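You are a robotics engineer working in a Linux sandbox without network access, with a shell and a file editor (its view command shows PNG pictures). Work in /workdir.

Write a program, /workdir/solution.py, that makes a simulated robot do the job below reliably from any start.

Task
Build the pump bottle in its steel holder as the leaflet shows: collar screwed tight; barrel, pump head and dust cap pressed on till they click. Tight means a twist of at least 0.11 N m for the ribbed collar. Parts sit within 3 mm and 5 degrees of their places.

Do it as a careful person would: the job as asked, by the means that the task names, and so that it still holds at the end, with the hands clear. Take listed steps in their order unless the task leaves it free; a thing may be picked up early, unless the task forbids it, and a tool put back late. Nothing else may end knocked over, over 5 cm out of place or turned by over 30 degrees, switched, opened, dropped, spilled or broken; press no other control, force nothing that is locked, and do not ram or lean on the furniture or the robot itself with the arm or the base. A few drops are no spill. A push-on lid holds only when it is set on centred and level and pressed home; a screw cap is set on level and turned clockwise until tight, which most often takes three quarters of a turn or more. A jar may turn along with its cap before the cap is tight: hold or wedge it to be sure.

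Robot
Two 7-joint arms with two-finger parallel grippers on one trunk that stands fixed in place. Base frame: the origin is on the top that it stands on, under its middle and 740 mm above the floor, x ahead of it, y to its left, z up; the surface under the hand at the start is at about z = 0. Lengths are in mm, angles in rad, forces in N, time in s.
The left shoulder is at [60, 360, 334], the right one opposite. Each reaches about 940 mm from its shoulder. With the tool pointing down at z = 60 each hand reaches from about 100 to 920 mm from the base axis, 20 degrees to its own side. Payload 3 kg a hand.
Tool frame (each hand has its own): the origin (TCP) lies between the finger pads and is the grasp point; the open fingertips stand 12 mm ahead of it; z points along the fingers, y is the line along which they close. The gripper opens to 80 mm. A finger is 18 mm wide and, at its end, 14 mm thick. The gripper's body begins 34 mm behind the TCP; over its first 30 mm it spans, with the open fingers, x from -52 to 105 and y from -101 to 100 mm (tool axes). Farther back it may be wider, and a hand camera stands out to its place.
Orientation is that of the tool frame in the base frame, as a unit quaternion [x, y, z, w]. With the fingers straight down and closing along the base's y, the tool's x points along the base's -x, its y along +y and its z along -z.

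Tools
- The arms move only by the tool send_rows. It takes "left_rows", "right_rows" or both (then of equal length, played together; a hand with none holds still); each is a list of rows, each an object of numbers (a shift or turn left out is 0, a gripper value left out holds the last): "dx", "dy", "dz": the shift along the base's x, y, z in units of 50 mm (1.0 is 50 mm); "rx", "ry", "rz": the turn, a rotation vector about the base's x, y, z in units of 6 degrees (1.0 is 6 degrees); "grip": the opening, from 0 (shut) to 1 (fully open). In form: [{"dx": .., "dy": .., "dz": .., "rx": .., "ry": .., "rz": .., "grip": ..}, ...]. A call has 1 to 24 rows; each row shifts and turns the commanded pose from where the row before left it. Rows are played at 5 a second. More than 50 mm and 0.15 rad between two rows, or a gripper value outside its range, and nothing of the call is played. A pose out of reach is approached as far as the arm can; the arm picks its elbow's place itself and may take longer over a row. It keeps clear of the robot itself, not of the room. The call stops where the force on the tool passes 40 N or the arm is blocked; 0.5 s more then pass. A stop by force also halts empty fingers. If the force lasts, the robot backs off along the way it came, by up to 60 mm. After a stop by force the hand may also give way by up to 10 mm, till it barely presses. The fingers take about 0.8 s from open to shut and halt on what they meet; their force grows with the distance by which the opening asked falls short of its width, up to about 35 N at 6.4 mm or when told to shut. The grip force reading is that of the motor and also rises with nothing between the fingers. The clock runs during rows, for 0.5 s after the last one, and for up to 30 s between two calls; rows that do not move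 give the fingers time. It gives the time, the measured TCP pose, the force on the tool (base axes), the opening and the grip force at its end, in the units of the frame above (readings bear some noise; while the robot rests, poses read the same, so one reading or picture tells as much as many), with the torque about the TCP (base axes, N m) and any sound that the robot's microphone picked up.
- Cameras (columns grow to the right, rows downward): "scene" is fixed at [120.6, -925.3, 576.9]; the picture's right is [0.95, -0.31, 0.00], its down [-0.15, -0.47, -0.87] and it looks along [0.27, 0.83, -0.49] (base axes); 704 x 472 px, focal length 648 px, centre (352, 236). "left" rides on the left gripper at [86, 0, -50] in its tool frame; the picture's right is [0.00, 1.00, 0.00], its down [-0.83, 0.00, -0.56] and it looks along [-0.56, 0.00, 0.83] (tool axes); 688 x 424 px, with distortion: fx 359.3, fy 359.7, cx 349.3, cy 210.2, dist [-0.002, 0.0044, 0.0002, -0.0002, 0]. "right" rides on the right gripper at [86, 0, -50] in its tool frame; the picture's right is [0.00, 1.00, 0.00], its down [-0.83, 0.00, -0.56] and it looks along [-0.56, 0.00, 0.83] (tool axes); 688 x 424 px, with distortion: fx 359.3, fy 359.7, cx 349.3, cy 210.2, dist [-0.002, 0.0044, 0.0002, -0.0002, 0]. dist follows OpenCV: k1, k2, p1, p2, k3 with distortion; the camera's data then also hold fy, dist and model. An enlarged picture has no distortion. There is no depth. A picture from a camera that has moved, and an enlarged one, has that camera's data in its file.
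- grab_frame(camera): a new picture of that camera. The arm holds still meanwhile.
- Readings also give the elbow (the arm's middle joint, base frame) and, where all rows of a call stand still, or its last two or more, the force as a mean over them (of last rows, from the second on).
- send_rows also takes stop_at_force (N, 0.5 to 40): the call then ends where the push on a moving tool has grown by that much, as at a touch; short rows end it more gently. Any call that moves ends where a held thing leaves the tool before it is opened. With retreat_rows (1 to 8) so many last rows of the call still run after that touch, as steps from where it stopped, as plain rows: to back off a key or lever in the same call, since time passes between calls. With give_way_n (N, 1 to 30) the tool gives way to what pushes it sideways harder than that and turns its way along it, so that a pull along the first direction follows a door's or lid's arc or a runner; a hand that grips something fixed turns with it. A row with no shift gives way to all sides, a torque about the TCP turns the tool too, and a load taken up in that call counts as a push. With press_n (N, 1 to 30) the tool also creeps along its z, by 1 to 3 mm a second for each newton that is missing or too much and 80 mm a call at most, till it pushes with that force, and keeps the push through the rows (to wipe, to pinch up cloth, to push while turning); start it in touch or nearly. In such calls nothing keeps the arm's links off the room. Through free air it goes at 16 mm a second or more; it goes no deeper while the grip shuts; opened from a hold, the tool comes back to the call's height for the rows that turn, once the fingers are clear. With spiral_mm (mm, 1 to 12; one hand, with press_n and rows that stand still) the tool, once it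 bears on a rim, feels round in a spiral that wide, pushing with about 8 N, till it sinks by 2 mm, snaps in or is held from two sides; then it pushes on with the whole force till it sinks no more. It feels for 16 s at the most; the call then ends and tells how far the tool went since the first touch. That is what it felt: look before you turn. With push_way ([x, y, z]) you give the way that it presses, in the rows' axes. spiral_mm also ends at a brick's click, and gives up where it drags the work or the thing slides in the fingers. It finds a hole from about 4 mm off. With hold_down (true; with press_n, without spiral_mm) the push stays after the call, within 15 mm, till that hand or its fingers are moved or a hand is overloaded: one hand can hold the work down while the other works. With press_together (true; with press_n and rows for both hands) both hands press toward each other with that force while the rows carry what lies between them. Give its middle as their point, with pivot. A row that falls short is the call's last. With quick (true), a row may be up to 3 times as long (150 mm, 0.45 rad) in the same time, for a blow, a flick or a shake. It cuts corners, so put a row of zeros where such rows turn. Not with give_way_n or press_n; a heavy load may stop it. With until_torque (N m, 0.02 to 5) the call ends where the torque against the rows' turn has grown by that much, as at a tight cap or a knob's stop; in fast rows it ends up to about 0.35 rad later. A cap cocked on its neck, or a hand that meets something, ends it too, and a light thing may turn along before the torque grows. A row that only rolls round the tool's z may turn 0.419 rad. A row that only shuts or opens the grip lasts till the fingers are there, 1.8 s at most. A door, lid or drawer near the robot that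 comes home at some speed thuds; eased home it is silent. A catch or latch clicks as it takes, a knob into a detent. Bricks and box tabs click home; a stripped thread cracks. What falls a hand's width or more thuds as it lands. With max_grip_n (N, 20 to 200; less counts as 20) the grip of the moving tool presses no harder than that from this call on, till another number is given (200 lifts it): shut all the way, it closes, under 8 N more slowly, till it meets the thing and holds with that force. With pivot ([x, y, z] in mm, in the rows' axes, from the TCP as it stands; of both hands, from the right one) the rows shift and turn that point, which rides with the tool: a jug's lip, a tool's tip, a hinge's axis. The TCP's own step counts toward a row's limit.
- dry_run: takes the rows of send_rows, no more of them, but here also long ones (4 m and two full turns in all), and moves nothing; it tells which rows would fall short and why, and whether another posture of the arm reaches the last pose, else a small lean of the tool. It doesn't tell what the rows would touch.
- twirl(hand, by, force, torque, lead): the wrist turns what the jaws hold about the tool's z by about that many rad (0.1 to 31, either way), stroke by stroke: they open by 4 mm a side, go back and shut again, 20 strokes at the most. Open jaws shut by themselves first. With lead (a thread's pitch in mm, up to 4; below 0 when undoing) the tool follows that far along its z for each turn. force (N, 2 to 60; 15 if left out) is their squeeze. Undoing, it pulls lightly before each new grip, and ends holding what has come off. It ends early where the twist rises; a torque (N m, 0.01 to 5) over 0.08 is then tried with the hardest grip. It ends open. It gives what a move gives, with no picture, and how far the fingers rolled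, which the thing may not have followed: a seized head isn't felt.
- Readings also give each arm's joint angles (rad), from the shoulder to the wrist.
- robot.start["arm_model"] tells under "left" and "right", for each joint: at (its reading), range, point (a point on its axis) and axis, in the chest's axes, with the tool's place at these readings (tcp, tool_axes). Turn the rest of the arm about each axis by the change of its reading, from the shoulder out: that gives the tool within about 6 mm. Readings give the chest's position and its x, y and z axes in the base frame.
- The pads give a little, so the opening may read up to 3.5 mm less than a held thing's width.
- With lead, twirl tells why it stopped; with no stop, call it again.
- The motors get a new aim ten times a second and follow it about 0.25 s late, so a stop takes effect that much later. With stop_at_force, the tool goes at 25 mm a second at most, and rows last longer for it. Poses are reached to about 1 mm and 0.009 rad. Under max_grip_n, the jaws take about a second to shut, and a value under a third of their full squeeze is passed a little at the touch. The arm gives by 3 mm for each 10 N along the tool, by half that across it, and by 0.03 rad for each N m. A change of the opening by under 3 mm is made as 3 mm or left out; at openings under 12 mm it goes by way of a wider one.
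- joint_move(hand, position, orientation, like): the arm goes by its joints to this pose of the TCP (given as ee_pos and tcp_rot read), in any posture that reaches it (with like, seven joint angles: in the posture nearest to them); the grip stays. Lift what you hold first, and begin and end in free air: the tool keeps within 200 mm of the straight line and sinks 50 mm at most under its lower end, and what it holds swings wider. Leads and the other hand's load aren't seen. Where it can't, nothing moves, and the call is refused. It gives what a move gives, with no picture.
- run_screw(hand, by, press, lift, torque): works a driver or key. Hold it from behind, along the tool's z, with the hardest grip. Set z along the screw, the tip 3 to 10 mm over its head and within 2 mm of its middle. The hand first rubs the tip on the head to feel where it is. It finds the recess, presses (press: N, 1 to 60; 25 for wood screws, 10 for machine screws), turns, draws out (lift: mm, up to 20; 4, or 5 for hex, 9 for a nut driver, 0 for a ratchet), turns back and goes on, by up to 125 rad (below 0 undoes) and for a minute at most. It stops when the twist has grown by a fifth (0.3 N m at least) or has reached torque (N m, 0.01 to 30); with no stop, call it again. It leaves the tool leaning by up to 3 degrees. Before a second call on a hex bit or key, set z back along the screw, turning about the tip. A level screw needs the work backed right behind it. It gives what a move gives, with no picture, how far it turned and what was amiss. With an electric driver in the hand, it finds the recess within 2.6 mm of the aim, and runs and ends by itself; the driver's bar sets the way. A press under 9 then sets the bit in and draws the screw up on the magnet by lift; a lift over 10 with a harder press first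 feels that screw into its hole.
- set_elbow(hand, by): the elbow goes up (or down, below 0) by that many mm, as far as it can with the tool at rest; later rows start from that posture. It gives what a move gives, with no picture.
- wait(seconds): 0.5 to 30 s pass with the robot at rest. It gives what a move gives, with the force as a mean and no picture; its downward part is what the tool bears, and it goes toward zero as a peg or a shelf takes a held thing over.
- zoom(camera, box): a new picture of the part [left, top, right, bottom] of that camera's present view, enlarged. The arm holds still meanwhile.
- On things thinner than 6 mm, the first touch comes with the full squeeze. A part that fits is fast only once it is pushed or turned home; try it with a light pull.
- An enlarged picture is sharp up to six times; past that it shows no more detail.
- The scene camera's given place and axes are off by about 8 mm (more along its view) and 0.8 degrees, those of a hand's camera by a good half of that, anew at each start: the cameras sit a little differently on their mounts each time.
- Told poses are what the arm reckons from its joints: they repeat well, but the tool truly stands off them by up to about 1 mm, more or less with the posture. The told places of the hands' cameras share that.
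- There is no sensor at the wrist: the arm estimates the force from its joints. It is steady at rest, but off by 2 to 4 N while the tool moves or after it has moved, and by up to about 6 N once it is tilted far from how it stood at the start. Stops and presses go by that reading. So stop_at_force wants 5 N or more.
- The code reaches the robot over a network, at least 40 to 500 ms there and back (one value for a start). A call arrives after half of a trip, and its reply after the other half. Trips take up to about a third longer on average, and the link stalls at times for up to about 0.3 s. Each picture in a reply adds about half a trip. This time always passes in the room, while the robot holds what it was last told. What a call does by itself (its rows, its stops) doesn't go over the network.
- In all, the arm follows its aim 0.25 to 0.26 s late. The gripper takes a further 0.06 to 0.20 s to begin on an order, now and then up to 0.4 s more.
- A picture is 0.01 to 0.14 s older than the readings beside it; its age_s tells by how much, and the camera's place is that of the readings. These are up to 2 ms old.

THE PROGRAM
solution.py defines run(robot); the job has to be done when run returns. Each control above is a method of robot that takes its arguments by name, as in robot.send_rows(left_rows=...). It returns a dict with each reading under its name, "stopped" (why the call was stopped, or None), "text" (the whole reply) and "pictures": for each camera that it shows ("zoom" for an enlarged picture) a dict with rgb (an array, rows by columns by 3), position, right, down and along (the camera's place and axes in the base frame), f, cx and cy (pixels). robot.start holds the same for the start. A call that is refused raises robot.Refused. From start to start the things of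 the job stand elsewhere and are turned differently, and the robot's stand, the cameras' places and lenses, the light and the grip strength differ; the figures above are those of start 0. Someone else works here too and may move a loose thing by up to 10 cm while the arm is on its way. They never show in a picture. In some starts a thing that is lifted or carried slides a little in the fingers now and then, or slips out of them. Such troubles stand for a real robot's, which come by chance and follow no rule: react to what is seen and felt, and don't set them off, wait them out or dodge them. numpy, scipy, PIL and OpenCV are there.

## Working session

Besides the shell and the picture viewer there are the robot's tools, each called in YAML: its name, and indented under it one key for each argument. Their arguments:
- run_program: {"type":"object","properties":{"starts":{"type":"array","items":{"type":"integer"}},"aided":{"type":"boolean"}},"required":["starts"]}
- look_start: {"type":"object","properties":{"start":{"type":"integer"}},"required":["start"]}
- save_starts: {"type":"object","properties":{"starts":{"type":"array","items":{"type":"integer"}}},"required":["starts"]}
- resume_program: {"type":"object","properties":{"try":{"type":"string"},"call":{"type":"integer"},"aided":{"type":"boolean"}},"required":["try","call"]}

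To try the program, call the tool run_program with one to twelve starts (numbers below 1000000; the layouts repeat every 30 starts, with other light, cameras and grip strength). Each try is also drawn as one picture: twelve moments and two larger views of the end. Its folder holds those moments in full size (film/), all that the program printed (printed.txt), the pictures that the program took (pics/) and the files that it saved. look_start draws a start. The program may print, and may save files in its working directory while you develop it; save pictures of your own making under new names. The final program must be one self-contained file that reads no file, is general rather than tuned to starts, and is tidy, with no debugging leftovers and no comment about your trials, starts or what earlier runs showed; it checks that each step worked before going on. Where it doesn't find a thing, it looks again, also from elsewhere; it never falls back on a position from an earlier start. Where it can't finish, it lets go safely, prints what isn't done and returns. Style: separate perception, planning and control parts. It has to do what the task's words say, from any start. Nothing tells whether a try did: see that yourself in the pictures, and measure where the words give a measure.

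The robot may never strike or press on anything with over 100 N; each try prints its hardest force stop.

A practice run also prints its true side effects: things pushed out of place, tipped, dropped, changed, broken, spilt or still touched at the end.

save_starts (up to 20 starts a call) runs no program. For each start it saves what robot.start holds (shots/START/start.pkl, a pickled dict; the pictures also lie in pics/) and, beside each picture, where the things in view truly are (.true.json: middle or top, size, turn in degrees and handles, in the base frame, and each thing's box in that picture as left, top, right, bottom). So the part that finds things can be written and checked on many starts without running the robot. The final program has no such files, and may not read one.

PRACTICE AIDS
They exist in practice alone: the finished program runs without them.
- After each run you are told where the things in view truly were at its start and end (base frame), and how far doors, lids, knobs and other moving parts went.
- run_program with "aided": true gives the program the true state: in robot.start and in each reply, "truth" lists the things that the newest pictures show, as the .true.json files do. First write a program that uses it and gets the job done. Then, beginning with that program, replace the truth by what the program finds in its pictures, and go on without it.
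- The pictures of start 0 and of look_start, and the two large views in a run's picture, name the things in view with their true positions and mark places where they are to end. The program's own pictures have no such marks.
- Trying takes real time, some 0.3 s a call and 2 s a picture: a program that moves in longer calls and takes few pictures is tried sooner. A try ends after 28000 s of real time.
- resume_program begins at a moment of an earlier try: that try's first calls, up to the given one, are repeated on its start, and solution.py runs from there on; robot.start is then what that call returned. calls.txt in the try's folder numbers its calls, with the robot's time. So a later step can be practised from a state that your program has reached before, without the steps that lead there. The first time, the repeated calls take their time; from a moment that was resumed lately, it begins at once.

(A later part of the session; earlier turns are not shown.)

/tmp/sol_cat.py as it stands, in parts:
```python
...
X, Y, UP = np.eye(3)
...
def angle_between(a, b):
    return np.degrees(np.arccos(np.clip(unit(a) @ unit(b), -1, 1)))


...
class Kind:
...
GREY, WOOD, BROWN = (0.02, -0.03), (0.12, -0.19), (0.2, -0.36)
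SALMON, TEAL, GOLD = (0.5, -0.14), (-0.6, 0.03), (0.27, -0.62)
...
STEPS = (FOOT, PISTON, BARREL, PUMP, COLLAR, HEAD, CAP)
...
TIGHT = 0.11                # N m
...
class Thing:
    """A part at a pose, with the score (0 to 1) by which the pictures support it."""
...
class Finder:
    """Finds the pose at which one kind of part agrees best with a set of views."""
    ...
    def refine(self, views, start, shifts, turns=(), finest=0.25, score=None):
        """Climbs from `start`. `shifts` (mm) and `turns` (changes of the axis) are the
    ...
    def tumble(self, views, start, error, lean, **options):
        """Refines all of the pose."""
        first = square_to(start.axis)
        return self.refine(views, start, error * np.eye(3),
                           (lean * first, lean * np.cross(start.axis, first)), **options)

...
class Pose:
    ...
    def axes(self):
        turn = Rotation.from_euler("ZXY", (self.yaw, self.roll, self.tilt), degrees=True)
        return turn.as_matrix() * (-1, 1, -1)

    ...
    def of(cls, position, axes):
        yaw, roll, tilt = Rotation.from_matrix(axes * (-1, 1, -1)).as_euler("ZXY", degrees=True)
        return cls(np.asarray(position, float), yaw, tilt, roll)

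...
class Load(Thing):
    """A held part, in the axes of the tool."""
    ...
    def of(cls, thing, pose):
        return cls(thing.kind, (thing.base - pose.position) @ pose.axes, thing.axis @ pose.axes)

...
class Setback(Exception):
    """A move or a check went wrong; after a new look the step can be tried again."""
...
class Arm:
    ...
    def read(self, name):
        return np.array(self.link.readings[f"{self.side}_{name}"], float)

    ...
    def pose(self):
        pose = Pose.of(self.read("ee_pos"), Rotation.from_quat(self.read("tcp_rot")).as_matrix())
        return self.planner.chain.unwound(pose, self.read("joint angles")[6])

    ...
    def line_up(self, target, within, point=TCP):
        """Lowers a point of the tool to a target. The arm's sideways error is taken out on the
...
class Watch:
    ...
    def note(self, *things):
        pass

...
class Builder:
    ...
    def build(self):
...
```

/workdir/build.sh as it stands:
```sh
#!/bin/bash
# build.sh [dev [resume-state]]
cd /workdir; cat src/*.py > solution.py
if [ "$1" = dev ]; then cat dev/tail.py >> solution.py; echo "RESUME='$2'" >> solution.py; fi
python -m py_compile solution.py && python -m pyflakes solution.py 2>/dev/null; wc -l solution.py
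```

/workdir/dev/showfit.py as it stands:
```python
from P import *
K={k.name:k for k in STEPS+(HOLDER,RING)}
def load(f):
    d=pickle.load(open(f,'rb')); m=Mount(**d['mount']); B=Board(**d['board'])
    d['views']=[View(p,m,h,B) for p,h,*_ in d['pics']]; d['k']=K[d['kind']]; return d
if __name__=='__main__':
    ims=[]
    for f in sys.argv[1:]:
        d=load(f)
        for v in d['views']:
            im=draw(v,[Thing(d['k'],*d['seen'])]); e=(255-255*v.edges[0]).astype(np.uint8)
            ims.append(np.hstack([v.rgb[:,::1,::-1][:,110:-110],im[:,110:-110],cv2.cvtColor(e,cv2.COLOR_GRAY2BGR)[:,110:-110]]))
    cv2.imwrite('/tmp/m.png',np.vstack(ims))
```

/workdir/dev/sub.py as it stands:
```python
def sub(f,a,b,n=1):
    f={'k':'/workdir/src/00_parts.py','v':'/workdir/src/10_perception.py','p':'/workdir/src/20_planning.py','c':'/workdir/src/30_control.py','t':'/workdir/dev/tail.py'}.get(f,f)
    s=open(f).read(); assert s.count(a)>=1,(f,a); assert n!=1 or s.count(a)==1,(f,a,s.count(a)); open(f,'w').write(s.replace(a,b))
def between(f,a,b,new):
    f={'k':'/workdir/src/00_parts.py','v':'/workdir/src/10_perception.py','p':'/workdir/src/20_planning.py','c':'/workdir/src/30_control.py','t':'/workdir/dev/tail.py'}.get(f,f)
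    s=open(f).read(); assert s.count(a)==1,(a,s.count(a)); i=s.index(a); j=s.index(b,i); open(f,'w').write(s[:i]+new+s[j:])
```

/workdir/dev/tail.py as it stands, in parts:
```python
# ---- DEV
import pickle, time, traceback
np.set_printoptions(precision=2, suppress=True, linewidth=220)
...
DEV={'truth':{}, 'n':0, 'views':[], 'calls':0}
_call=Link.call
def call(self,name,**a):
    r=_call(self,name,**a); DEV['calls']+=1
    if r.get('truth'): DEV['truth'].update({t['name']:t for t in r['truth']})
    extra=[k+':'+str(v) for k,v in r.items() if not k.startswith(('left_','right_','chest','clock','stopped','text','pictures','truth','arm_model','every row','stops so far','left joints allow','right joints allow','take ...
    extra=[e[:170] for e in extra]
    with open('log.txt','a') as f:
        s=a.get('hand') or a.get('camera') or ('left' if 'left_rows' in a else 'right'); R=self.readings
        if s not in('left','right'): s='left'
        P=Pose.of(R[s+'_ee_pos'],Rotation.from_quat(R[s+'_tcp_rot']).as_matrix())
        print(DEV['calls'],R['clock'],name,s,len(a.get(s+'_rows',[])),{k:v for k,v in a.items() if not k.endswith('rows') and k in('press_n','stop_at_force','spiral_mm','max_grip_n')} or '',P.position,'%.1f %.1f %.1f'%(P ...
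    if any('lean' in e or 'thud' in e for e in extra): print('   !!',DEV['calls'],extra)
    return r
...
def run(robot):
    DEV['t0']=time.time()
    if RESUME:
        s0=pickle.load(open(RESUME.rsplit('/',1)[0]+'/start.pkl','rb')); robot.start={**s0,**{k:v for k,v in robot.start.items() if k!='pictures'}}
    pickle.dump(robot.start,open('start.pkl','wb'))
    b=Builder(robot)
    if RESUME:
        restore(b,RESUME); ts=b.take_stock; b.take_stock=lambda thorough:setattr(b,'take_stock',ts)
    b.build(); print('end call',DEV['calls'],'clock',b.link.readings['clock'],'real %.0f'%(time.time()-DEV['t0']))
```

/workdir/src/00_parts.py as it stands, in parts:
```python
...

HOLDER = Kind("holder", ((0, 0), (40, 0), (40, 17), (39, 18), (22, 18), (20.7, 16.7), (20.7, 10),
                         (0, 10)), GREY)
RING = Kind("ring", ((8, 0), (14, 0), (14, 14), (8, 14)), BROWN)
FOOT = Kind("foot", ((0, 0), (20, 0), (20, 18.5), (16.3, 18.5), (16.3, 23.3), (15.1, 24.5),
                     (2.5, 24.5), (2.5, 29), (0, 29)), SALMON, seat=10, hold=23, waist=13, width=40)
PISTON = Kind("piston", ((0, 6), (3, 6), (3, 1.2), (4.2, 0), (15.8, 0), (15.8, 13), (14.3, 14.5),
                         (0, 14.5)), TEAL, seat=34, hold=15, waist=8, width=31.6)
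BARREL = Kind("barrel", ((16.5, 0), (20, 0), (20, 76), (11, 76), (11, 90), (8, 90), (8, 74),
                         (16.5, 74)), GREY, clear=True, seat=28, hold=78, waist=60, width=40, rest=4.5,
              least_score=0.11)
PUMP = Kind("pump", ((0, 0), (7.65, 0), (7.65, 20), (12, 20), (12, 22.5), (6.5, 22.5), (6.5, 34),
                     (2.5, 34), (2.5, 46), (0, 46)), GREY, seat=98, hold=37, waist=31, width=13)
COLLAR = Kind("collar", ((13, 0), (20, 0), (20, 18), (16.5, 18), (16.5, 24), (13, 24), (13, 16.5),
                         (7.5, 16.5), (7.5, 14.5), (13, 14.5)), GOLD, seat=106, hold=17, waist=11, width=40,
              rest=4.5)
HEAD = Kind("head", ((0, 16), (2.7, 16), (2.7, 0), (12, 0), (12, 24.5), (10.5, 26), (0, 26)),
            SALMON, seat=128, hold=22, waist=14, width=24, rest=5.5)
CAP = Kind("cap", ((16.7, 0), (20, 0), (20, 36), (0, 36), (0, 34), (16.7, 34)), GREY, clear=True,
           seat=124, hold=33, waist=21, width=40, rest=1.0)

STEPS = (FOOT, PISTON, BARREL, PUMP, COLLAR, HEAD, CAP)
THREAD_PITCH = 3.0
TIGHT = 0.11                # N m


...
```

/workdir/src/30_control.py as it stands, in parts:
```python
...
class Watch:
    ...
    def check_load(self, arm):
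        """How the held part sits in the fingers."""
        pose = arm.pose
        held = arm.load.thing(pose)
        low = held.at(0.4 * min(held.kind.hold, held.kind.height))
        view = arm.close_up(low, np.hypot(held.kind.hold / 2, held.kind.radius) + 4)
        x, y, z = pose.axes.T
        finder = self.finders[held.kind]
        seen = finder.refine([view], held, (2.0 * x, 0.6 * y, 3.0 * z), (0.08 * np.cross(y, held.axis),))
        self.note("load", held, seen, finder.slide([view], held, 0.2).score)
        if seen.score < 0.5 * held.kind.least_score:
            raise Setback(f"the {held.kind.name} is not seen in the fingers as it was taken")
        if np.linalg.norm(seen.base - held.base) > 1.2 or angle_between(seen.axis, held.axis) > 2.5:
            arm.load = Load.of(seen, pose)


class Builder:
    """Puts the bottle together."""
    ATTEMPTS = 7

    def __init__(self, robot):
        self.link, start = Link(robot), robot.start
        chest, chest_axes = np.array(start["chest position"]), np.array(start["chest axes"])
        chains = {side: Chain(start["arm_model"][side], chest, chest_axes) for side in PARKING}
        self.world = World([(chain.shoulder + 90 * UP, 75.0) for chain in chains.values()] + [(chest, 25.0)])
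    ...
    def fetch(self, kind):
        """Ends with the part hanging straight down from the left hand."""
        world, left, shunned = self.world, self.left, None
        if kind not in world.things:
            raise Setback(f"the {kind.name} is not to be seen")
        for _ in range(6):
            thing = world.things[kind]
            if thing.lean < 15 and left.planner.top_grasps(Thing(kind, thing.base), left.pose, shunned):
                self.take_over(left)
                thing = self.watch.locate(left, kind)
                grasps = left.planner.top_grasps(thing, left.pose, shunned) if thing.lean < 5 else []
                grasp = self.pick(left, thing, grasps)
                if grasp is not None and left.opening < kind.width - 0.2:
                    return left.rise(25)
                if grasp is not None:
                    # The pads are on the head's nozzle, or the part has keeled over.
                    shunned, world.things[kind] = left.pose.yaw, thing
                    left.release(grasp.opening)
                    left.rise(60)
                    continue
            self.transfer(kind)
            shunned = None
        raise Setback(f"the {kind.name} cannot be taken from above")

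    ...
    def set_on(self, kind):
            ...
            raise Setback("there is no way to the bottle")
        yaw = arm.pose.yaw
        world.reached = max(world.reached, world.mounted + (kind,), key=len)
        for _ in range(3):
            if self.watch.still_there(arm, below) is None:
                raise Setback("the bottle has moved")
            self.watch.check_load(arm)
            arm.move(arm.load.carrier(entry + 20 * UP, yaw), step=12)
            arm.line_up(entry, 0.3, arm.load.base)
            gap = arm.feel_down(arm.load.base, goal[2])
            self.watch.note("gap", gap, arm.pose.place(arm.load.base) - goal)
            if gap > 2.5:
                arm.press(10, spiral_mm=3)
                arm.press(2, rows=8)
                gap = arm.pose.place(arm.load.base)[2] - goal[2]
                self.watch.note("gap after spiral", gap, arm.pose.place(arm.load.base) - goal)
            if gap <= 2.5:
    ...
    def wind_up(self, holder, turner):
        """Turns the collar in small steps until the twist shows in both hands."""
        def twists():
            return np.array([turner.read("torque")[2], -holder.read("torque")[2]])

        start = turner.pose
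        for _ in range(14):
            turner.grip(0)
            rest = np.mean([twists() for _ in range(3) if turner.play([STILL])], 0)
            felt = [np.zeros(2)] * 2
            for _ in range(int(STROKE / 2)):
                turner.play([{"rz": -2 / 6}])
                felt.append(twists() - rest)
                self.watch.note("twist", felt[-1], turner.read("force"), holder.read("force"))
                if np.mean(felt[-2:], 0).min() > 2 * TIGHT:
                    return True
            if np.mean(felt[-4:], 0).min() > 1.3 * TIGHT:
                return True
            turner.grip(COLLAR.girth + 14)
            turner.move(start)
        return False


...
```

View /tmp/m.png

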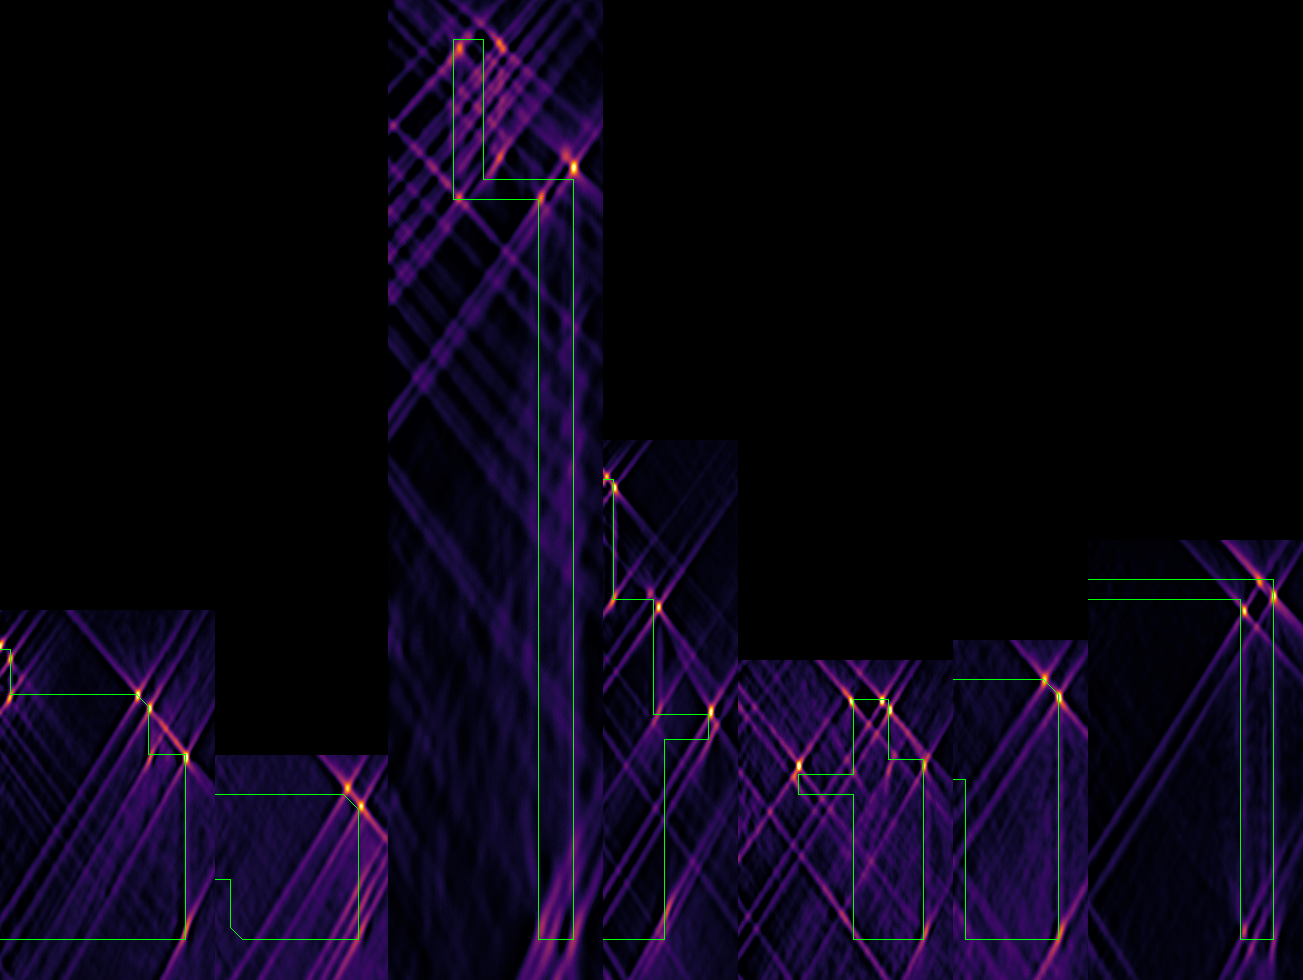

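```bash
cd /workdir && python - <<'EOF'
exec(open('dev/sub.py').read())
between('k','HOLDER = Kind("holder"','STEPS = (','''HOLDER = Kind("holder", ((0, 0), (40, 0), (40, 17), (39, 18), (22, 18), (20.7, 16.7), (20.7, 10),
                         (0, 10)), GREY)
RING = Kind("ring", ((8, 0), (14, 0), (14, 14), (8, 14)), BROWN, least_score=0.12)
FOOT = Kind("foot", ((0, 0), (20, 0), (20, 18.2), (16.4, 18.2), (16.4, 23.2), (15.2, 24.4),
                     (2.4, 24.4), (2.4, 28.2), (1.5, 29.3), (0, 29.3)), SALMON,
            seat=10, hold=23, waist=13, width=40, least_score=0.2)
PISTON = Kind("piston", ((0, 6), (3, 6), (3, 1.2), (4.2, 0), (16, 0), (16, 13.4), (14.6, 15),
                         (0, 15)), TEAL,
              seat=34, hold=15, waist=8, width=32, least_score=0.2)
BARREL = Kind("barrel", ((16.7, 0), (20, 0), (20, 77.2), (19.2, 78), (12.5, 78), (12.5, 90),
                         (9.4, 90), (8.5, 89), (8.5, 74), (16.7, 74)), GREY, clear=True,
              seat=28, hold=78, waist=60, width=40, rest=4.5, least_score=0.11)
PUMP = Kind("pump", ((0, 0), (7, 0), (7.8, 2.5), (7.8, 20), (12.1, 20), (12.1, 22.7), (7, 22.7),
                     (7, 33.3), (6.2, 34.3), (2.5, 34.3), (2.5, 45.3), (1.7, 46.2), (0, 46.2)), GREY,
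            seat=98, hold=37, waist=31, width=14, least_score=0.19)
COLLAR = Kind("collar", ((13, 0), (20, 0), (20, 17.3), (16.6, 17.3), (16.6, 23), (15.8, 23.9),
                         (12.8, 23.9), (12.8, 17.3), (7.6, 17.3), (7.6, 15.3), (13, 15.3)), GOLD,
              seat=106, hold=17, waist=11, width=40, rest=4.5, least_score=0.15)
HEAD = Kind("head", ((0, 16), (2.7, 16), (2.7, 0), (12, 0), (12, 24.4), (10.6, 26), (0, 26)), SALMON,
            seat=127.5, hold=22, waist=14, width=24, rest=5.5, least_score=0.2)
CAP = Kind("cap", ((17, 0), (20, 0), (20, 34.5), (18.6, 36), (0, 36), (0, 33), (17, 33)), GREY, clear=True,
           seat=124, hold=33, waist=21, width=40, rest=1.0, least_score=0.13)

''')
sub('c','if grasp is not None and left.opening < kind.width - 0.2:','if grasp is not None and left.opening < kind.width + (-0.2 if kind is HEAD else 1.5):')
sub('c','arm.line_up(entry, 0.3, arm.load.base)','arm.line_up(entry, 0.4, arm.load.base)')
sub('c','> 1.2 or angle_between(seen.axis, held.axis) > 2.5','> 1.6 or angle_between(seen.axis, held.axis) > 5')
sub('c','.min() > 2 * TIGHT','.min() > 2.5 * TIGHT')
sub('c','.min() > 1.3 * TIGHT','.min() > 1.8 * TIGHT')
sub('t',"""    r=_call(self,name,**a); DEV['calls']+=1
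""","""    t0=time.time(); think=t0-DEV.get('t1',t0); r=_call(self,name,**a); DEV['calls']+=1; DEV['t1']=time.time(); DEV['think']=DEV.get('think',0)+think
""")
sub('t',"""print(DEV['calls'],R['clock'],name,s,""","""print(DEV['calls'],R['clock'],'%.0f/%.0f'%(think,DEV['t1']-t0),name,s,""")
sub('t',"""'real %.0f'%(time.time()-DEV['t0']))
""" if False else """b.build(); print('end call',DEV['calls'],'clock',b.link.readings['clock'],'real %.0f'%(time.time()-DEV['t0']))""","""out=sys.stdout; sys.stdout=open('out.txt','w',1)
    try: b.build()
    except Exception: traceback.print_exc(file=sys.stdout)
    print('end call',DEV['calls'],'clock',b.link.readings['clock'],'real %.0f think %.0f'%(time.time()-DEV['t0'],DEV['think'])); sys.stdout=out
    print(''.join(l for l in open('out.txt') if l.startswith(('Setback','Not done','The bottle is','end call','Traceback')) or 'Error' in l))""")
sub('t','import pickle, time, traceback','import pickle, sys, time, traceback')
EOF
cat > dev/refit.py <<'EOF'
from showfit import *
FD={k:Finder(k) for k in STEPS}
for f in sorted(sum((glob.glob(f'/workdir/runs/{r}*/fit*.pkl') for r in sys.argv[1:]),[])):
    d=pickle.load(open(f,'rb'))
    if d['tag']=='still': continue
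    d=load(f); k=d['k']; F=FD[k]; old=Thing(k,*d['old'])
    if d['tag']=='examine':
        t=F.tumble(d['views'],old,3,.08); l=t.lean; t=F.refine(d['views'],Thing(k,t.middle-k.height/2*UP),np.eye(3)); print(f[-10:-4],k.name,'z %.2f l%.1f s%.2f'%(t.base[2],l,t.score))
    else:
        x,y,z=d['pics'][0][3].T
        t=F.refine(d['views'],old,(2*x,.6*y,3*z),(0.08*np.cross(y,old.axis),)); t2=F.refine(d['views'],old,(2*x,.6*y,3*z))
        print(f[-10:-4],'   load',k.name,(t.base-old.base)@d['pics'][0][3],'l%.1f s%.2f'%(angle_between(t.axis,old.axis),t.score),(t2.base-old.base)@d['pics'][0][3],'s%.2f'%t2.score)
EOF
cd dev && python refit.py 028; cd ..; ./build.sh dev
```

```text
fit000 foot z 8.92 l0.6 s0.49
fit003    load foot [ 0.31 -0.33  0.51] l0.5 s0.46 [ 0.67 -0.3   0.49] s0.45
fit004 foot z 18.69 l0.7 s0.43
fit005 piston z 8.73 l0.8 s0.50
fit008    load piston [-2.35 -0.06  1.4 ] l1.1 s0.47 [-1.32 -0.14  0.91] s0.42
fit009 piston z 43.13 l1.0 s0.49
fit010 barrel z 9.14 l0.1 s0.30
fit013    load barrel [-0.32  0.48 -0.4 ] l0.1 s0.23 [-0.31  0.46 -0.37] s0.23
fit014 barrel z 36.56 l0.0 s0.31
fit015 pump z 8.75 l0.2 s0.44
fit017 pump z 9.02 l0.3 s0.45
fit019 pump z 9.08 l0.1 s0.45
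fit021 pump z 8.82 l0.2 s0.44
fit024    load pump [ 1.07 -0.04 -0.07] l0.1 s0.42 [ 0.8  -0.04  0.08] s0.42
fit025 pump z 106.86 l0.2 s0.37
fit026 collar z 8.97 l0.4 s0.44
fit029    load collar [-0.42 -0.17 -0.72] l0.5 s0.47 [-0.43 -0.15 -0.5 ] s0.46
fit030 collar z 115.54 l0.4 s0.41
fit031 collar z 115.06 l0.4 s0.41
fit032 head z 8.95 l0.4 s0.51
fit035    load head [ 0.2  -0.4  -0.05] l1.0 s0.55 [-0.53 -0.39  0.83] s0.56
fit036 head z 136.40 l0.2 s0.49
fit037 cap z 8.79 l0.2 s0.39
fit038 cap z 8.84 l179.9 s0.37
fit041    load cap [ 0.46 -0.27 -1.06] l0.4 s0.25 [ 0.57 -0.27 -0.9 ] s0.24
fit042 cap z 132.56 l0.2 s0.37
1986 solution.py
```

```bash
cd /workdir && python - <<'EOF'
exec(open('dev/sub.py').read())
between('c','''        self.note("load", held''','class Builder','''        kept = finder.refine([view], held, 0.4 * pose.axes.T)
        self.note("load", held, seen, kept.score)
        if seen.score < 0.7 * held.kind.least_score:
            raise Setback(f"the {held.kind.name} is not seen in the fingers as it was taken")
        if kept.score < 0.72 * seen.score:
            arm.load = Load.of(seen, pose)


''')
sub('k','rest=4.5, least_score=0.11','rest=4.5, least_score=0.13')
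sub('k','rest=4.5, least_score=0.15','rest=4.5, least_score=0.17')
sub('k','rest=1.0, least_score=0.13','rest=1.0, least_score=0.15')
EOF
python dev/t_survey.py 32 37 43 50 56 | cut -c38-; ./build.sh dev
```

```text
87 | fo .39/.14 e.3 l1 | pi .35/.00 e2.6 l14 | co .22/.11 e.6 l1 | he .44/.00 e1.3 l2 | ri .20/.00 e.0 l3 | pu .39/.15 e.6 l2 | ba .14/.07 e1.0 l90 y8 | ca .31/.00 e1.0 l1  4 12 s
.31] 15816 | fo .40/.12 e2.6 l1 | pi .51/.00 e2.5 l2 | co .22/.00 e2.3 l0 | he .45/.00 e2.2 l1 | ri .21/.00 e.0 l4 | pu .38/.07 e2.3 l1 | ba .19/.07 e2.8 l0 | ca .28/.00 e2.1 l1  4 11 s
.04] 19579 | fo .38/.13 e1.8 l1 | pi .47/.00 e1.4 l9 | co .22/.00 e2.5 l1 | he .46/.00 e3.0 l2 | ri .20/.00 e.0 l24 | pu .32/.12 e2.1 l4 | ba .18/.00 e.7 l89 y13 | ca .20/.00 e1.3 l2  4 12 s
.09] 14106 | fo .36/.11 e1.3 l1 | pi .41/.00 e1.4 l7 | co .19/.00 e.6 l1 | he .43/.10 e1.6 l3 | ri .20/.00 e.0 l3 | pu .31/.14 e.2 l1 | ba .18/.06 e2.0 l90 y-20 | ca .24/.00 e1.1 l2  4 10 s
.78] 14375 | fo .40/.15 e.6 l0 | pi .43/.00 e.8 l7 | co .15/.11 e4.5 l162 | he .43/.00 e2.3 l4 | ri .21/.00 e.0 l1 | pu .34/.12 e.4 l2 | ba .16/.00 e2.7 l90 y0 | ca .22/.00 e1.2 l3  4 12 s
1987 solution.py
```

run_program:
  starts: [0,2,16,112]
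  aided: true

```text
start 0: the program ran to its end; ended at 813 s after 601 calls; force stops 0; side effects: none; picture: runs/029_start0/film.png
truly, at the start (base frame, mm): steel bottle holder middle [380.0, -191.0, 18.0], turned 132.0 degrees; bottle foot middle [365.0, -76.0, 24.0], turned -77.0 degrees; piston middle [274.0, -106.0, 16.0], turned -143.0 degrees; pump middle [277.0, -199.0, 32.0], turned 29.0 degrees; frosted barrel middle [479.0, -172.0, 29.0], turned -118.0 degrees; ribbed collar middle [377.0, -400.0, 21.0], turned 16.0 degrees; pump head middle [493.0, -341.0, 22.0], turned 38.0 degrees; dust cap middle [450.0, -416.0, 27.0], turned 78.0 degrees; pump bottle leaflet middle [629.0, -220.0, 133.0], turned -90.0 degrees; pump kit board middle [387.0, -220.0, 12.0], turned -90.0 degrees
truly, at the end (base frame, mm): steel bottle holder middle [381.0, -192.0, 18.0], turned 132.0 degrees; bottle foot middle [381.0, -193.0, 34.0], turned -106.0 degrees; piston middle [381.0, -192.0, 50.0], turned -173.0 degrees; pump middle [381.0, -193.0, 130.0], turned -1.0 degrees; frosted barrel middle [381.0, -193.0, 82.0], turned 44.0 degrees; ribbed collar middle [381.0, -193.0, 127.0], turned 168.0 degrees; pump head middle [382.0, -194.0, 150.0], turned 36.0 degrees; dust cap middle [381.0, -193.0, 151.0], turned 117.0 degrees
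The bottle is built.
end call 601 clock 813.3 real 1431 think 118

start 2: the program ran to its end; ended at 279 s after 220 calls; force stops 0; side effects: none; picture: runs/029_start2/film.png
truly, at the start (base frame, mm): steel bottle holder middle [323.0, -107.0, 18.0], turned 178.0 degrees; bottle foot middle [375.0, 6.0, 24.0], turned -111.0 degrees; piston middle [246.0, 28.0, 14.0], turned -123.0 degrees; pump middle [368.0, -278.0, 32.0], turned 100.0 degrees; frosted barrel middle [488.0, -112.0, 29.0], turned 177.0 degrees; ribbed collar middle [296.0, -315.0, 21.0], turned -101.0 degrees; pump head middle [500.0, -245.0, 22.0], turned 75.0 degrees; dust cap middle [375.0, -210.0, 27.0], turned 13.0 degrees; pump bottle leaflet middle [629.0, -120.0, 133.0], turned -90.0 degrees; pump kit board middle [387.0, -120.0, 12.0], turned -90.0 degrees
truly, at the end (base frame, mm): steel bottle holder middle [323.0, -107.0, 18.0], turned 178.0 degrees; bottle foot middle [322.0, -107.0, 34.0], turned -111.0 degrees; piston middle [246.0, 28.0, 14.0], turned -123.0 degrees; pump middle [368.0, -278.0, 32.0], turned 100.0 degrees; frosted barrel middle [487.0, -108.0, 29.0], turned 95.0 degrees; ribbed collar middle [296.0, -315.0, 21.0], turned -101.0 degrees; pump head middle [500.0, -245.0, 22.0], turned 75.0 degrees; dust cap middle [375.0, -210.0, 27.0], turned 13.0 degrees
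Setback: the piston cannot be reached.
Setback: the holder is not to be seen.
Setback: the holder is not to be seen.
Setback: the holder is not to be seen.
Setback: the holder is not to be seen.
Setback: the holder is not to be seen.
Setback: the holder is not to be seen.
Not done: the piston is not in place; the barrel is not in place; the pump is not in place; the collar is not in place; the head is not in place; the cap is not in place.
end call 220 clock 278.5 real 346 think 63

start 16: the program ran to its end; ended at 558 s after 465 calls; force stops 0; side effects: none; picture: runs/029_start16/film.png
truly, at the start (base frame, mm): steel bottle holder middle [180.0, -223.0, 18.0], turned 170.0 degrees; bottle foot middle [275.0, -169.0, 24.0], turned -65.0 degrees; piston middle [157.0, -60.0, 16.0], turned -42.0 degrees; pump middle [222.0, -144.0, 32.0], turned -74.0 degrees; frosted barrel middle [341.0, -132.0, 29.0], turned 176.0 degrees; ribbed collar middle [264.0, -241.0, 21.0], turned -104.0 degrees; pump head middle [402.0, -15.0, 22.0], turned -55.0 degrees; dust cap middle [356.0, -269.0, 27.0], turned -52.0 degrees; pump bottle leaflet middle [534.0, -53.0, 133.0], turned -89.0 degrees; pump kit board middle [287.0, -70.0, 12.0], turned -90.0 degrees
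truly, at the end (base frame, mm): steel bottle holder middle [180.0, -223.0, 18.0], turned 170.0 degrees; bottle foot middle [331.0, 40.0, 24.0], turned -66.0 degrees; piston middle [157.0, -60.0, 16.0], turned -42.0 degrees; pump middle [265.0, -68.0, 22.0], turned -58.0 degrees; frosted barrel middle [341.0, -136.0, 29.0], turned -100.0 degrees; ribbed collar middle [264.0, -241.0, 21.0], turned -104.0 degrees; pump head middle [402.0, -15.0, 22.0], turned -55.0 degrees; dust cap middle [356.0, -269.0, 27.0], turned -52.0 degrees
Setback: there is no way to the bottle.
Setback: there is no way to the bottle.
Setback: there is no way to the bottle.
Setback: there is no way to the bottle.
Setback: there is no way to the bottle.
Setback: there is no way to the bottle.
Setback: there is no way to the bottle.
Not done: the foot is not in place; the piston is not in place; the barrel is not in place; the pump is not in place; the collar is not in place; the head is not in place; the cap is not in place.
end call 465 clock 557.9 real 810 think 160

start 112: the program ran to its end; ended at 758 s after 456 calls; force stops 0; side effects: none; picture: runs/029_start112/film.png
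truly, at the start (base frame, mm): steel bottle holder middle [247.0, -120.0, 18.0], turned -90.0 degrees; bottle foot middle [227.0, 64.0, 24.0], turned 114.0 degrees; piston middle [162.0, -91.0, 16.0], turned 65.0 degrees; pump middle [279.0, -45.0, 32.0], turned -55.0 degrees; frosted barrel middle [337.0, 30.0, 54.0], turned -90.0 degrees; ribbed collar middle [214.0, -208.0, 21.0], turned 121.0 degrees; pump head middle [337.0, -33.0, 22.0], turned 131.0 degrees; dust cap middle [270.0, -318.0, 27.0], turned -117.0 degrees; pump bottle leaflet middle [529.0, -120.0, 133.0], turned -90.0 degrees; pump kit board middle [287.0, -120.0, 12.0], turned -90.0 degrees
truly, at the end (base frame, mm): steel bottle holder middle [248.0, -121.0, 18.0], turned -90.0 degrees; bottle foot middle [248.0, -122.0, 34.0], turned 83.0 degrees; piston middle [248.0, -122.0, 50.0], turned 33.0 degrees; pump middle [248.0, -121.0, 130.0], turned -90.0 degrees; frosted barrel middle [248.0, -122.0, 82.0], turned -122.0 degrees; ribbed collar middle [248.0, -122.0, 127.0], turned -89.0 degrees; pump head middle [249.0, -120.0, 150.0], turned 131.0 degrees; dust cap middle [248.0, -122.0, 151.0], turned -116.0 degrees
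The bottle is built.
end call 456 clock 758.1 real 1382 think 78
```

```bash
cd /workdir/runs/029_start2 && cut -c1-300 out.txt | grep -v still | head -16; echo; cd ../029_start16; cut -c1-300 out.txt | grep -v still| head -24; grep -n "fall short" log.txt | sed -n 8,22p | cut -c1-260
```

```text
   survey [-0.34 -2.17 -3.85] [ 0.36  0.18 -0.15] [-0.03  0.03] hol [ 323 -106   18] l0 s0.48 foo [375   7  23] l0 s0.41 pis [246  29  10] l11 s0.36 col [ 296 -313   20] l1 s0.22 hea [ 498 -244   21] l2 s0.46 rin [ 322 -239   15] l1 s0.22 pum [ 368 -277   31] l1 s0.39 bar [ 487 -112   28] l90 s0.15 
-- foot call 41 clock 62.9 real 96
   #0 47 examine foot [374.48   7.59   9.  ] d [-0.26  0.56  0.44] l0.0 s0.30 x1.00 err [-0.52  1.59 -0.35]
   #3 62 load foot [ 321.68 -106.51   80.36] d [-1.4   0.29 -0.04] l0.7 s0.48 x0.45 err [-0.16  0.56  0.01]
    68 gap -0.20000000000001705 [ 0.16 -0.56 -0.2 ]
   #4 76 examine foot [ 322.42 -106.58   18.82] d [-0.46 -0.29 -0.18] l0.0 s0.46 x1.00 err [ 0.42  0.42 -0.53]
The foot is in place.
-- piston call 76 clock 104.3 real 152
Setback: the piston cannot be reached.
   survey [-0.34 -2.17 -3.85] [ 0.36  0.18 -0.15] [-0.03  0.03] hol [ 323 -106   18] l0 s0.48 pis [246  29  10] l11 s0.36 col [ 296 -313   20] l1 s0.22 hea [ 498 -244   21] l2 s0.46 rin [ 322 -239   15] l1 s0.22 pum [ 368 -277   31] l1 s0.39 bar [ 487 -112   28] l90 s0.15 cap [ 374 -209   26] l2 s0.
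Setback: the holder is not to be seen.
   survey [-0.34 -2.17 -3.85] [ 0.36  0.18 -0.15] [-0.03  0.03] hol [ 323 -106   18] l0 s0.48 pis [246  29  10] l11 s0.36 col [ 296 -313   20] l1 s0.22 hea [ 498 -244   21] l2 s0.46 rin [ 322 -239   15] l1 s0.22 pum [ 368 -277   31] l1 s0.39 bar [ 487 -112   28] l90 s0.15 cap [ 374 -209   26] l2 s0.
Setback: the holder is not to be seen.
   survey [-0.34 -2.17 -3.85] [ 0.36  0.18 -0.15] [-0.03  0.03] hol [ 323 -106   18] l0 s0.48 pis [246  29  10] l11 s0.36 col [ 296 -313   20] l1 s0.22 hea [ 498 -244   21] l2 s0.46 rin [ 322 -239   15] l1 s0.22 pum [ 368 -277   31] l1 s0.39 bar [ 487 -112   28] l90 s0.15 cap [ 374 -209   26] l2 s0.
Setback: the holder is not to be seen.
   survey [-0.34 -2.17 -3.85] [ 0.36  0.18 -0.15] [-0.03  0.03] hol [ 323 -106   18] l0 s0.48 pis [246  29  10] l11 s0.36 col [ 296 -313   20] l1 s0.22 hea [ 498 -244   21] l2 s0.46 rin [ 322 -239   15] l1 s0.22 pum [ 368 -277   31] l1 s0.39 bar [ 487 -112   28] l90 s0.15 cap [ 374 -209   26] l2 s0.

   survey [ 4.19 -3.69 -4.02] [ 0.01 -0.05  0.24] [0.   0.01] hol [ 180 -223   18] l0 s0.26 foo [ 275 -168   23] l1 s0.40 pis [157 -60  15] l4 s0.44 col [ 264 -241   20] l0 s0.21 hea [403 -14  22] l1 s0.44 rin [ 222 -189   15] l2 s0.23 pum [ 222 -143   31] l1 s0.35 bar [ 341 -132   27] l90 s0.18 cap
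-- foot call 44 clock 61.3 real 98
   #0 50 examine foot [ 274.85 -168.86    9.  ] d [0.08 0.06 0.67] l0.0 s0.43 x1.00 err [-0.15  0.14 -0.35]
Setback: there is no way to the bottle.
   survey [ 4.19 -3.69 -4.02] [ 0.01 -0.05  0.24] [0.   0.01] hol [ 180 -223   18] l0 s0.26 foo [269 -20  26] l3 s0.37 pis [157 -60  18] l5 s0.44 col [ 264 -241   22] l0 s0.20 hea [403 -14  24] l1 s0.44 rin [ 222 -189   18] l1 s0.20 pum [265 -67  23] l75 s0.31 bar [ 341 -136   29] l89 s0.19 cap [ 35
-- foot call 112 clock 126.2 real 208
   #2 118 examine foot [268.69 -19.87   9.  ] d [ 0.06  0.5  -2.34] l0.0 s0.39 x1.00 err [-0.31  0.13 -0.35]
Setback: there is no way to the bottle.
   survey [ 4.19 -3.69 -4.02] [ 0.01 -0.05  0.24] [0.   0.01] hol [ 180 -223   18] l0 s0.26 foo [331  40  25] l0 s0.37 pis [157 -60  17] l4 s0.44 col [ 264 -240   21] l2 s0.16 hea [403 -13  24] l2 s0.45 rin [ 268 -239   21] l18 s0.19 pum [265 -67  22] l76 s0.30 bar [ 341 -136   28] l90 s0.19 cap [ 3
-- foot call 173 clock 209.3 real 324
   #4 179 examine foot [330.27  39.74   9.  ] d [-0.32 -0.37 -1.61] l0.0 s0.46 x1.00 err [-0.73 -0.26 -0.35]
Setback: there is no way to the bottle.
   survey [ 4.19 -3.69 -4.02] [ 0.01 -0.05  0.24] [0.   0.01] hol [ 180 -223   18] l0 s0.26 foo [331  40  25] l0 s0.38 pis [157 -60  17] l4 s0.44 col [ 264 -241   21] l1 s0.20 hea [403 -14  24] l2 s0.45 rin [ 222 -189   17] l1 s0.20 pum [265 -67  23] l75 s0.31 bar [ 341 -136   29] l89 s0.19 cap [ 35
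-- foot call 235 clock 286.6 real 431
   #6 241 examine foot [331.09  39.66   9.  ] d [ 0.22 -0.26 -1.78] l0.0 s0.43 x1.00 err [ 0.09 -0.34 -0.35]
Setback: there is no way to the bottle.
   survey [ 4.19 -3.69 -4.02] [ 0.01 -0.05  0.24] [0.   0.01] hol [ 180 -223   18] l0 s0.26 foo [330  40  26] l0 s0.38 pis [157 -60  17] l3 s0.44 col [ 264 -241   22] l1 s0.20 hea [403 -14  24] l1 s0.44 rin [ 222 -189   18] l0 s0.18 pum [265 -67  23] l75 s0.30 bar [ 340 -136   29] l90 s0.19 cap [ 35
-- foot call 297 clock 358.4 real 536
   #8 303 examine foot [329.99  39.98   9.  ] d [ 0.2  -0.04 -2.12] l0.0 s0.42 x1.00 err [-0.01 -0.02 -0.35]
Setback: there is no way to the bottle.
   survey [ 4.19 -3.69 -4.02] [ 0.01 -0.05  0.24] [0.   0.01] hol [ 180 -223   18] l0 s0.26 foo [330  40  26] l1 s0.38 pis [157 -60  17] l4 s0.43 col [ 265 -240   22] l0 s0.16 hea [403 -14  24] l2 s0.46 rin [ 269 -240   20] l19 s0.18 pum [265 -67  22] l76 s0.30 bar [ 341 -136   28] l90 s0.19 cap [ 3
-- foot call 363 clock 432.9 real 641
   #10 369 examine foot [329.53  39.94   9.  ] d [-0.29  0.11 -2.28] l0.0 s0.44 x1.00 err [-0.47 -0.06 -0.35]
Setback: there is no way to the bottle.
68:68 88.0 0/1 dry_run left 6  [ 274.7 -168.4   55.8] 19.7 -0.1 -0.0 [0.8, 0.8, 0.3] 38.9  ['left hand would fall short:row 4, 5, 6 (row 4: the arm would meet the other arm; short by 15.0 mm and 0.279 rad; another posture of the arm reaches the last pose)']
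69:69 88.0 0/0 dry_run left 7  [ 274.7 -168.4   55.8] 19.7 -0.1 -0.0 [0.8, 0.8, 0.3] 38.9  ['left hand would fall short:row 5, 6, 7 (row 5: the arm would meet the other arm; short by 12.0 mm and 0.262 rad; another posture of the arm reaches the last pose)']
70:70 88.0 0/1 dry_run left 7  [ 274.7 -168.4   55.8] 19.7 -0.1 -0.0 [0.8, 0.8, 0.3] 38.9  ['left hand would fall short:row 5, 6, 7 (row 5: the arm would meet the other arm; short by 14.0 mm and 0.349 rad; another posture of the arm reaches the last pose)']
71:71 88.0 0/0 dry_run left 7  [ 274.7 -168.4   55.8] 19.7 -0.1 -0.0 [0.8, 0.8, 0.3] 38.9  ['left hand would fall short:row 5, 6, 7 (row 5: the arm would meet the other arm; short by 11.0 mm and 0.297 rad; another posture of the arm reaches the last pose)']
72:72 88.0 0/1 dry_run left 7  [ 274.7 -168.4   55.8] 19.7 -0.1 -0.0 [0.8, 0.8, 0.3] 38.9  ['left hand would fall short:row 5, 6, 7 (row 5: the arm would meet the other arm; short by 15.0 mm and 0.419 rad; another posture of the arm reaches the last pose)']
73:73 88.0 0/0 dry_run left 7  [ 274.7 -168.4   55.8] 19.7 -0.1 -0.0 [0.8, 0.8, 0.3] 38.9  ["left hand would fall short:row 3, 4, 5, 6, 7 (row 3: the arm would meet the robot's body; short by 18.0 mm and 0.524 rad; another posture of the arm reaches the last p
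74:74 88.0 0/1 dry_run left 7  [ 274.7 -168.4   55.8] 19.7 -0.1 -0.0 [0.8, 0.8, 0.3] 38.9  ['left hand would fall short:row 3, 4, 5, 6, 7 (row 3: the arm would meet the other arm; short by 21.0 mm and 0.611 rad; another posture of the arm reaches the last pose
75:75 88.0 0/2 dry_run left 12  [ 274.7 -168.4   55.8] 19.7 -0.1 -0.0 [0.8, 0.8, 0.3] 38.9  ['left hand would fall short:row 10, 11, 12 (row 10: the arm would meet the other arm; short by 114.0 mm and 0.0 rad; no clear posture reaches the last pose from here; 
76:76 88.0 0/2 dry_run left 14  [ 274.7 -168.4   55.8] 19.7 -0.1 -0.0 [0.8, 0.8, 0.3] 38.9  ['left hand would fall short:row 9, 10, 11, 12, 13, 14 (row 9: the arm would meet the other arm; short by 8.0 mm and 0.384 rad; no clear posture reaches the last pose f
77:77 88.0 0/1 dry_run left 7  [ 274.7 -168.4   55.8] 19.7 -0.1 -0.0 [0.8, 0.8, 0.3] 38.9  ["left hand would fall short:row 4, 5, 6, 7 (row 4: the arm would meet the robot's body; short by 15.0 mm and 0.14 rad; no clear posture reaches the last pose from here;
78:78 88.0 0/1 dry_run left 8  [ 274.7 -168.4   55.8] 19.7 -0.1 -0.0 [0.8, 0.8, 0.3] 38.9  ["left hand would fall short:row 5, 6, 7, 8 (row 5: the arm would meet the robot's body; short by 14.0 mm and 0.14 rad; no clear posture reaches the last pose from here;
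129:129 161.7 0/1 dry_run left 7  [268.8 -19.3  57.3] 110.2 -0.3 0.0 [0.4, -1.2, -2.3] 38.9  ['left hand would fall short:row 5, 6, 7 (row 5: the arm would meet the other arm; short by 121.0 mm and 0.0 rad; no clear posture reaches the last pose from here; it 
130:130 161.7 0/1 dry_run left 8  [268.8 -19.3  57.3] 110.2 -0.3 0.0 [0.4, -1.2, -2.3] 38.9  ['left hand would fall short:row 6, 7, 8 (row 6: the arm would meet the other arm; short by 72.0 mm and 0.0 rad; no clear posture reaches the last pose from here; it d
131:131 161.7 0/0 dry_run left 5  [268.8 -19.3  57.3] 110.2 -0.3 0.0 [0.4, -1.2, -2.3] 38.9  ['left hand would fall short:row 3, 4, 5 (row 3: the arm would meet the other arm; short by 10.0 mm and 0.07 rad; another posture of the arm reaches the last pose)']
132:132 161.7 0/1 dry_run left 5  [268.8 -19.3  57.3] 110.2 -0.3 0.0 [0.4, -1.2, -2.3] 38.9  ['left hand would fall short:row 3, 4, 5 (row 3: the arm would meet the other arm; short by 16.0 mm and 0.122 rad; another posture of the arm reaches the last pose)']
```

```bash
cd /workdir/runs; for r in 029_start0 029_start112; do echo $r; grep -v "still\|in place\|survey" $r/out.txt | cut -c1-130 | grep "load\|gap\|twist\|stroke\|snap\|!!\|examine barrel\|^--"; done
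```

```text
029_start0
-- foot call 37 clock 57.1 real 90
   #3 61 load foot [ 380.13 -191.86   81.03] d [-0.03 -0.18  0.22] l0.2 s0.46 x0.46 err [0.17 0.17 0.68]
    67 gap 5.905031554885674 [ 0.22 -0.56  5.91]
    69 gap after spiral -0.19517181213302948 [-0.01  0.01 -0.2 ]
-- piston call 77 clock 103.0 real 156
   #8 97 load piston [ 382.45 -190.94   99.99] d [ 1.87  0.64 -0.91] l0.7 s0.47 x0.44 err [ 1.37  0.02 -1.51]
    103 gap 0.19965322590901735 [ 0.3  -0.33  0.2 ]
-- barrel call 111 clock 139.7 real 217
   #10 117 examine barrel [ 496.24 -130.72   28.56] d [-3.66  2.43 -0.7 ] l90.0 s0.26 x1.00 err [ 0.06  0.06 -0.47]
   #12 140 examine barrel [448.99 -19.38  28.71] d [-1.14  0.37 -0.36] l89.8 s0.22 x1.00 err [ 0.67 -0.53 -0.11]
   #14 165 examine barrel [430.8 -59.3   9. ] d [0.8 0.7 0. ] l0.0 s0.30 x0.35 err [-0.2 -0.3  0. ]
   #17 183 load barrel [ 381.23 -192.04  111.01] d [-0.31 -0.25  0.21] l0.1 s0.26 x0.26 err [ 0.28 -0.14  0.01]
    197 gap 0.5002477224861082 [ 0.06 -0.48  0.5 ]
    206 press gap 5.199999999999989
    209 press 25 [ 1.01 -2.39 -4.3 ] [-0.5  3.5 25.2] snap
   #18 217 examine barrel [ 381.12 -193.95   37.22] d [ 0.43 -1.64 -1.28] l0.0 s0.22 x0.72 err [ 0.12 -0.95  0.22]
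-- pump call 217 clock 279.0 real 499
   #22 238 load pump [ 382.33 -194.87  180.  ] d [ 0.84  0.08 -0.91] l0.2 s0.36 x0.36 err [ 0.35 -0.94  0.1 ]
    256 gap 0.7007840219145152 [ 0.51 -0.31  0.7 ]
-- collar call 264 clock 328.2 real 576
   #29 331 load collar [ 382.46 -195.13  207.12] d [ 0.1  -0.25  0.32] l0.2 s0.46 x0.47 err [ 0.47 -1.08  0.07]
    337 gap 0.4990487518564066 [ 0.1  -0.29  0.5 ]
    355 stroke 270.0 [ 381.9 -195.   134.7] [-1.1  2.7 15. ]
    366 stroke 270.0 [ 382.2 -194.1  132.9] [-0.9  3.8 14.5]
    376 stroke 20.0 [ 382.7 -195.4  133. ] [-1.9  3.7 15.2]
    406 twist [0.12 0.12] [-1.3 -0.7  1.3] [2.6 0.7 3.6]
    407 twist [0.19 0.22] [-0.9 -2.   1.3] [2.6 1.5 3.6]
    408 twist [0.25 0.2 ] [-1.6 -2.2  1.1] [2.4 0.9 3.9]
    409 twist [0.28 0.22] [-1.2 -0.9  1.1] [1.9 0.4 3.7]
    410 twist [0.22 0.26] [-0.5 -0.8  1.8] [1.  0.7 4. ]
    411 twist [0.15 0.26] [-0.6 -1.5  1.2] [0.9 0.4 4.2]
    412 twist [0.43 0.33] [-1.4 -1.8  1.4] [0.7 1.3 3.5]
-- head call 424 clock 580.2 real 1150
   #39 487 load head [ 382.33 -193.17  207.26] d [ 0.54 -0.23 -0.14] l0.2 s0.53 x0.54 err [0.3  0.84 0.26]
    494 gap -0.4971742078509749 [ 0.76 -0.37 -0.5 ]
    503 press gap 5.099999999999994
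    505 press 20 [ 1.15 -1.64 -5.4 ] [-1.4  0.  18.5] snap
-- cap call 513 clock 685.2 real 1298
   #46 565 load cap [ 382.19 -193.82  216.65] d [-0.38  0.27  0.75] l0.2 s0.27 x0.27 err [0.24 0.2  0.65]
    577 gap -0.10014016497734701 [-0.18 -1.1  -0.1 ]
    586 press gap 1.1999999999999886
    588 press 20 [ 1.26 -2.34 -1.7 ] [-0.2  1.3 20.9] snap
029_start112
-- foot call 40 clock 70.7 real 100
   #3 60 load foot [ 247.92 -120.62   80.01] d [-0.59 -0.11 -0.8 ] l0.7 s0.46 x0.44 err [ 0.09 -0.57 -0.35]
    67 gap 0.5019224197555978 [ 0.43 -0.38  0.5 ]
-- piston call 75 clock 125.2 real 175
   #10 120 load piston [ 248.84 -122.48   99.32] d [ 0.98 -1.63 -1.08] l1.1 s0.51 x0.45 err [ 0.78 -1.35 -1.18]
    134 gap 0.19882799278046548 [-0.27 -0.04  0.2 ]
-- barrel call 142 clock 228.2 real 326
   #12 148 examine barrel [337.33  29.7    9.  ] d [-0.43 -0.49  1.18] l0.0 s0.30 x0.49 err [ 0.33 -0.3   0.  ]
   #15 163 load barrel [ 248.28 -120.    112.4 ] d [0.62 1.04 0.5 ] l0.3 s0.24 x0.23 err [0.26 0.27 0.4 ]
    173 gap 0.0004456061968909353 [-0.46 -0.42  0.  ]
    182 press gap 5.0
    184 press 20 [ 0.63 -2.09 -4.1 ] [-3.3  1.6 20.7] snap
   #16 192 examine barrel [ 247.91 -121.77   37.34] d [-0.05 -1.06 -1.16] l0.0 s0.26 x0.76 err [-0.09 -0.77  0.34]
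-- pump call 192 clock 303.2 real 473
   #20 213 load pump [ 247.94 -121.89  178.24] d [ 0.94  0.25 -1.16] l0.4 s0.39 x0.38 err [0.06 0.01 0.34]
    223 gap 1.39786657750048 [ 0.24 -0.75  1.4 ]
-- collar call 231 clock 359.7 real 554
   #25 252 load collar [ 249.3  -122.5   206.88] d [0.24 0.09 0.18] l0.2 s0.51 x0.50 err [ 0.35 -0.5   0.83]
    259 gap 0.4027698432462472 [-0.54 -0.61  0.4 ]
    280 stroke 270.0 [ 248.5 -123.8  135.5] [-3.5  3.3 12.8]
    291 stroke 270.0 [ 249.5 -122.9  133.7] [-2.7  2.6 16.2]
    301 stroke 20.0 [ 249.3 -123.3  133.8] [-2.   2.1 15.9]
    333 twist [0.06 0.04] [-3.5  0.5  2. ] [ 0.6 -0.4 -0.2]
    334 twist [-0.12  0.1 ] [-3.6 -0.8  1.6] [ 0.9 -0.8 -0.1]
    335 twist [-0.16  0.14] [-3.3  0.   0.8] [ 0.5 -1.2 -0.4]
    336 twist [0.03 0.16] [-3.2  0.8  0.4] [ 1.  -0.8 -0.3]
    337 twist [0.1  0.19] [-2.3  0.1  1.4] [ 0.7 -1.4 -0.1]
    338 twist [-0.04  0.17] [-1.2 -2.8  1.4] [ 1.5 -0.1  0. ]
    339 twist [0.51 0.84] [-3.  -3.6  2.2] [0.8 0.7 0.9]
    340 twist [0.68 0.78] [-1.6 -1.9  0.9] [0.7 0.9 1.3]
-- head call 352 clock 590.7 real 1146
   #31 372 load head [ 247.9  -121.85  207.32] d [0.23 0.01 0.82] l2.0 s0.54 x0.55 err [-0.65 -0.75  1.31]
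    382 gap -0.40009187051964545 [ 0.33 -1.03 -0.4 ]
    391 press gap 5.599999999999994
    394 press 25 [ 0.84 -2.51 -5.3 ] [-3.5  3.7 23.6] snap
-- cap call 402 clock 666.9 real 1286
   #36 423 load cap [ 248.63 -122.67  216.98] d [-0.26 -0.38  0.38] l0.1 s0.30 x0.30 err [ 0.62  0.37 -0.02]
    432 gap -0.6008722113591602 [ 0.34 -1.18 -0.6 ]
    441 press gap 1.4000000000000057
    443 press 20 [-0.76 -1.5  -1.5 ] [-1.8  1.4 21.7] snap
```

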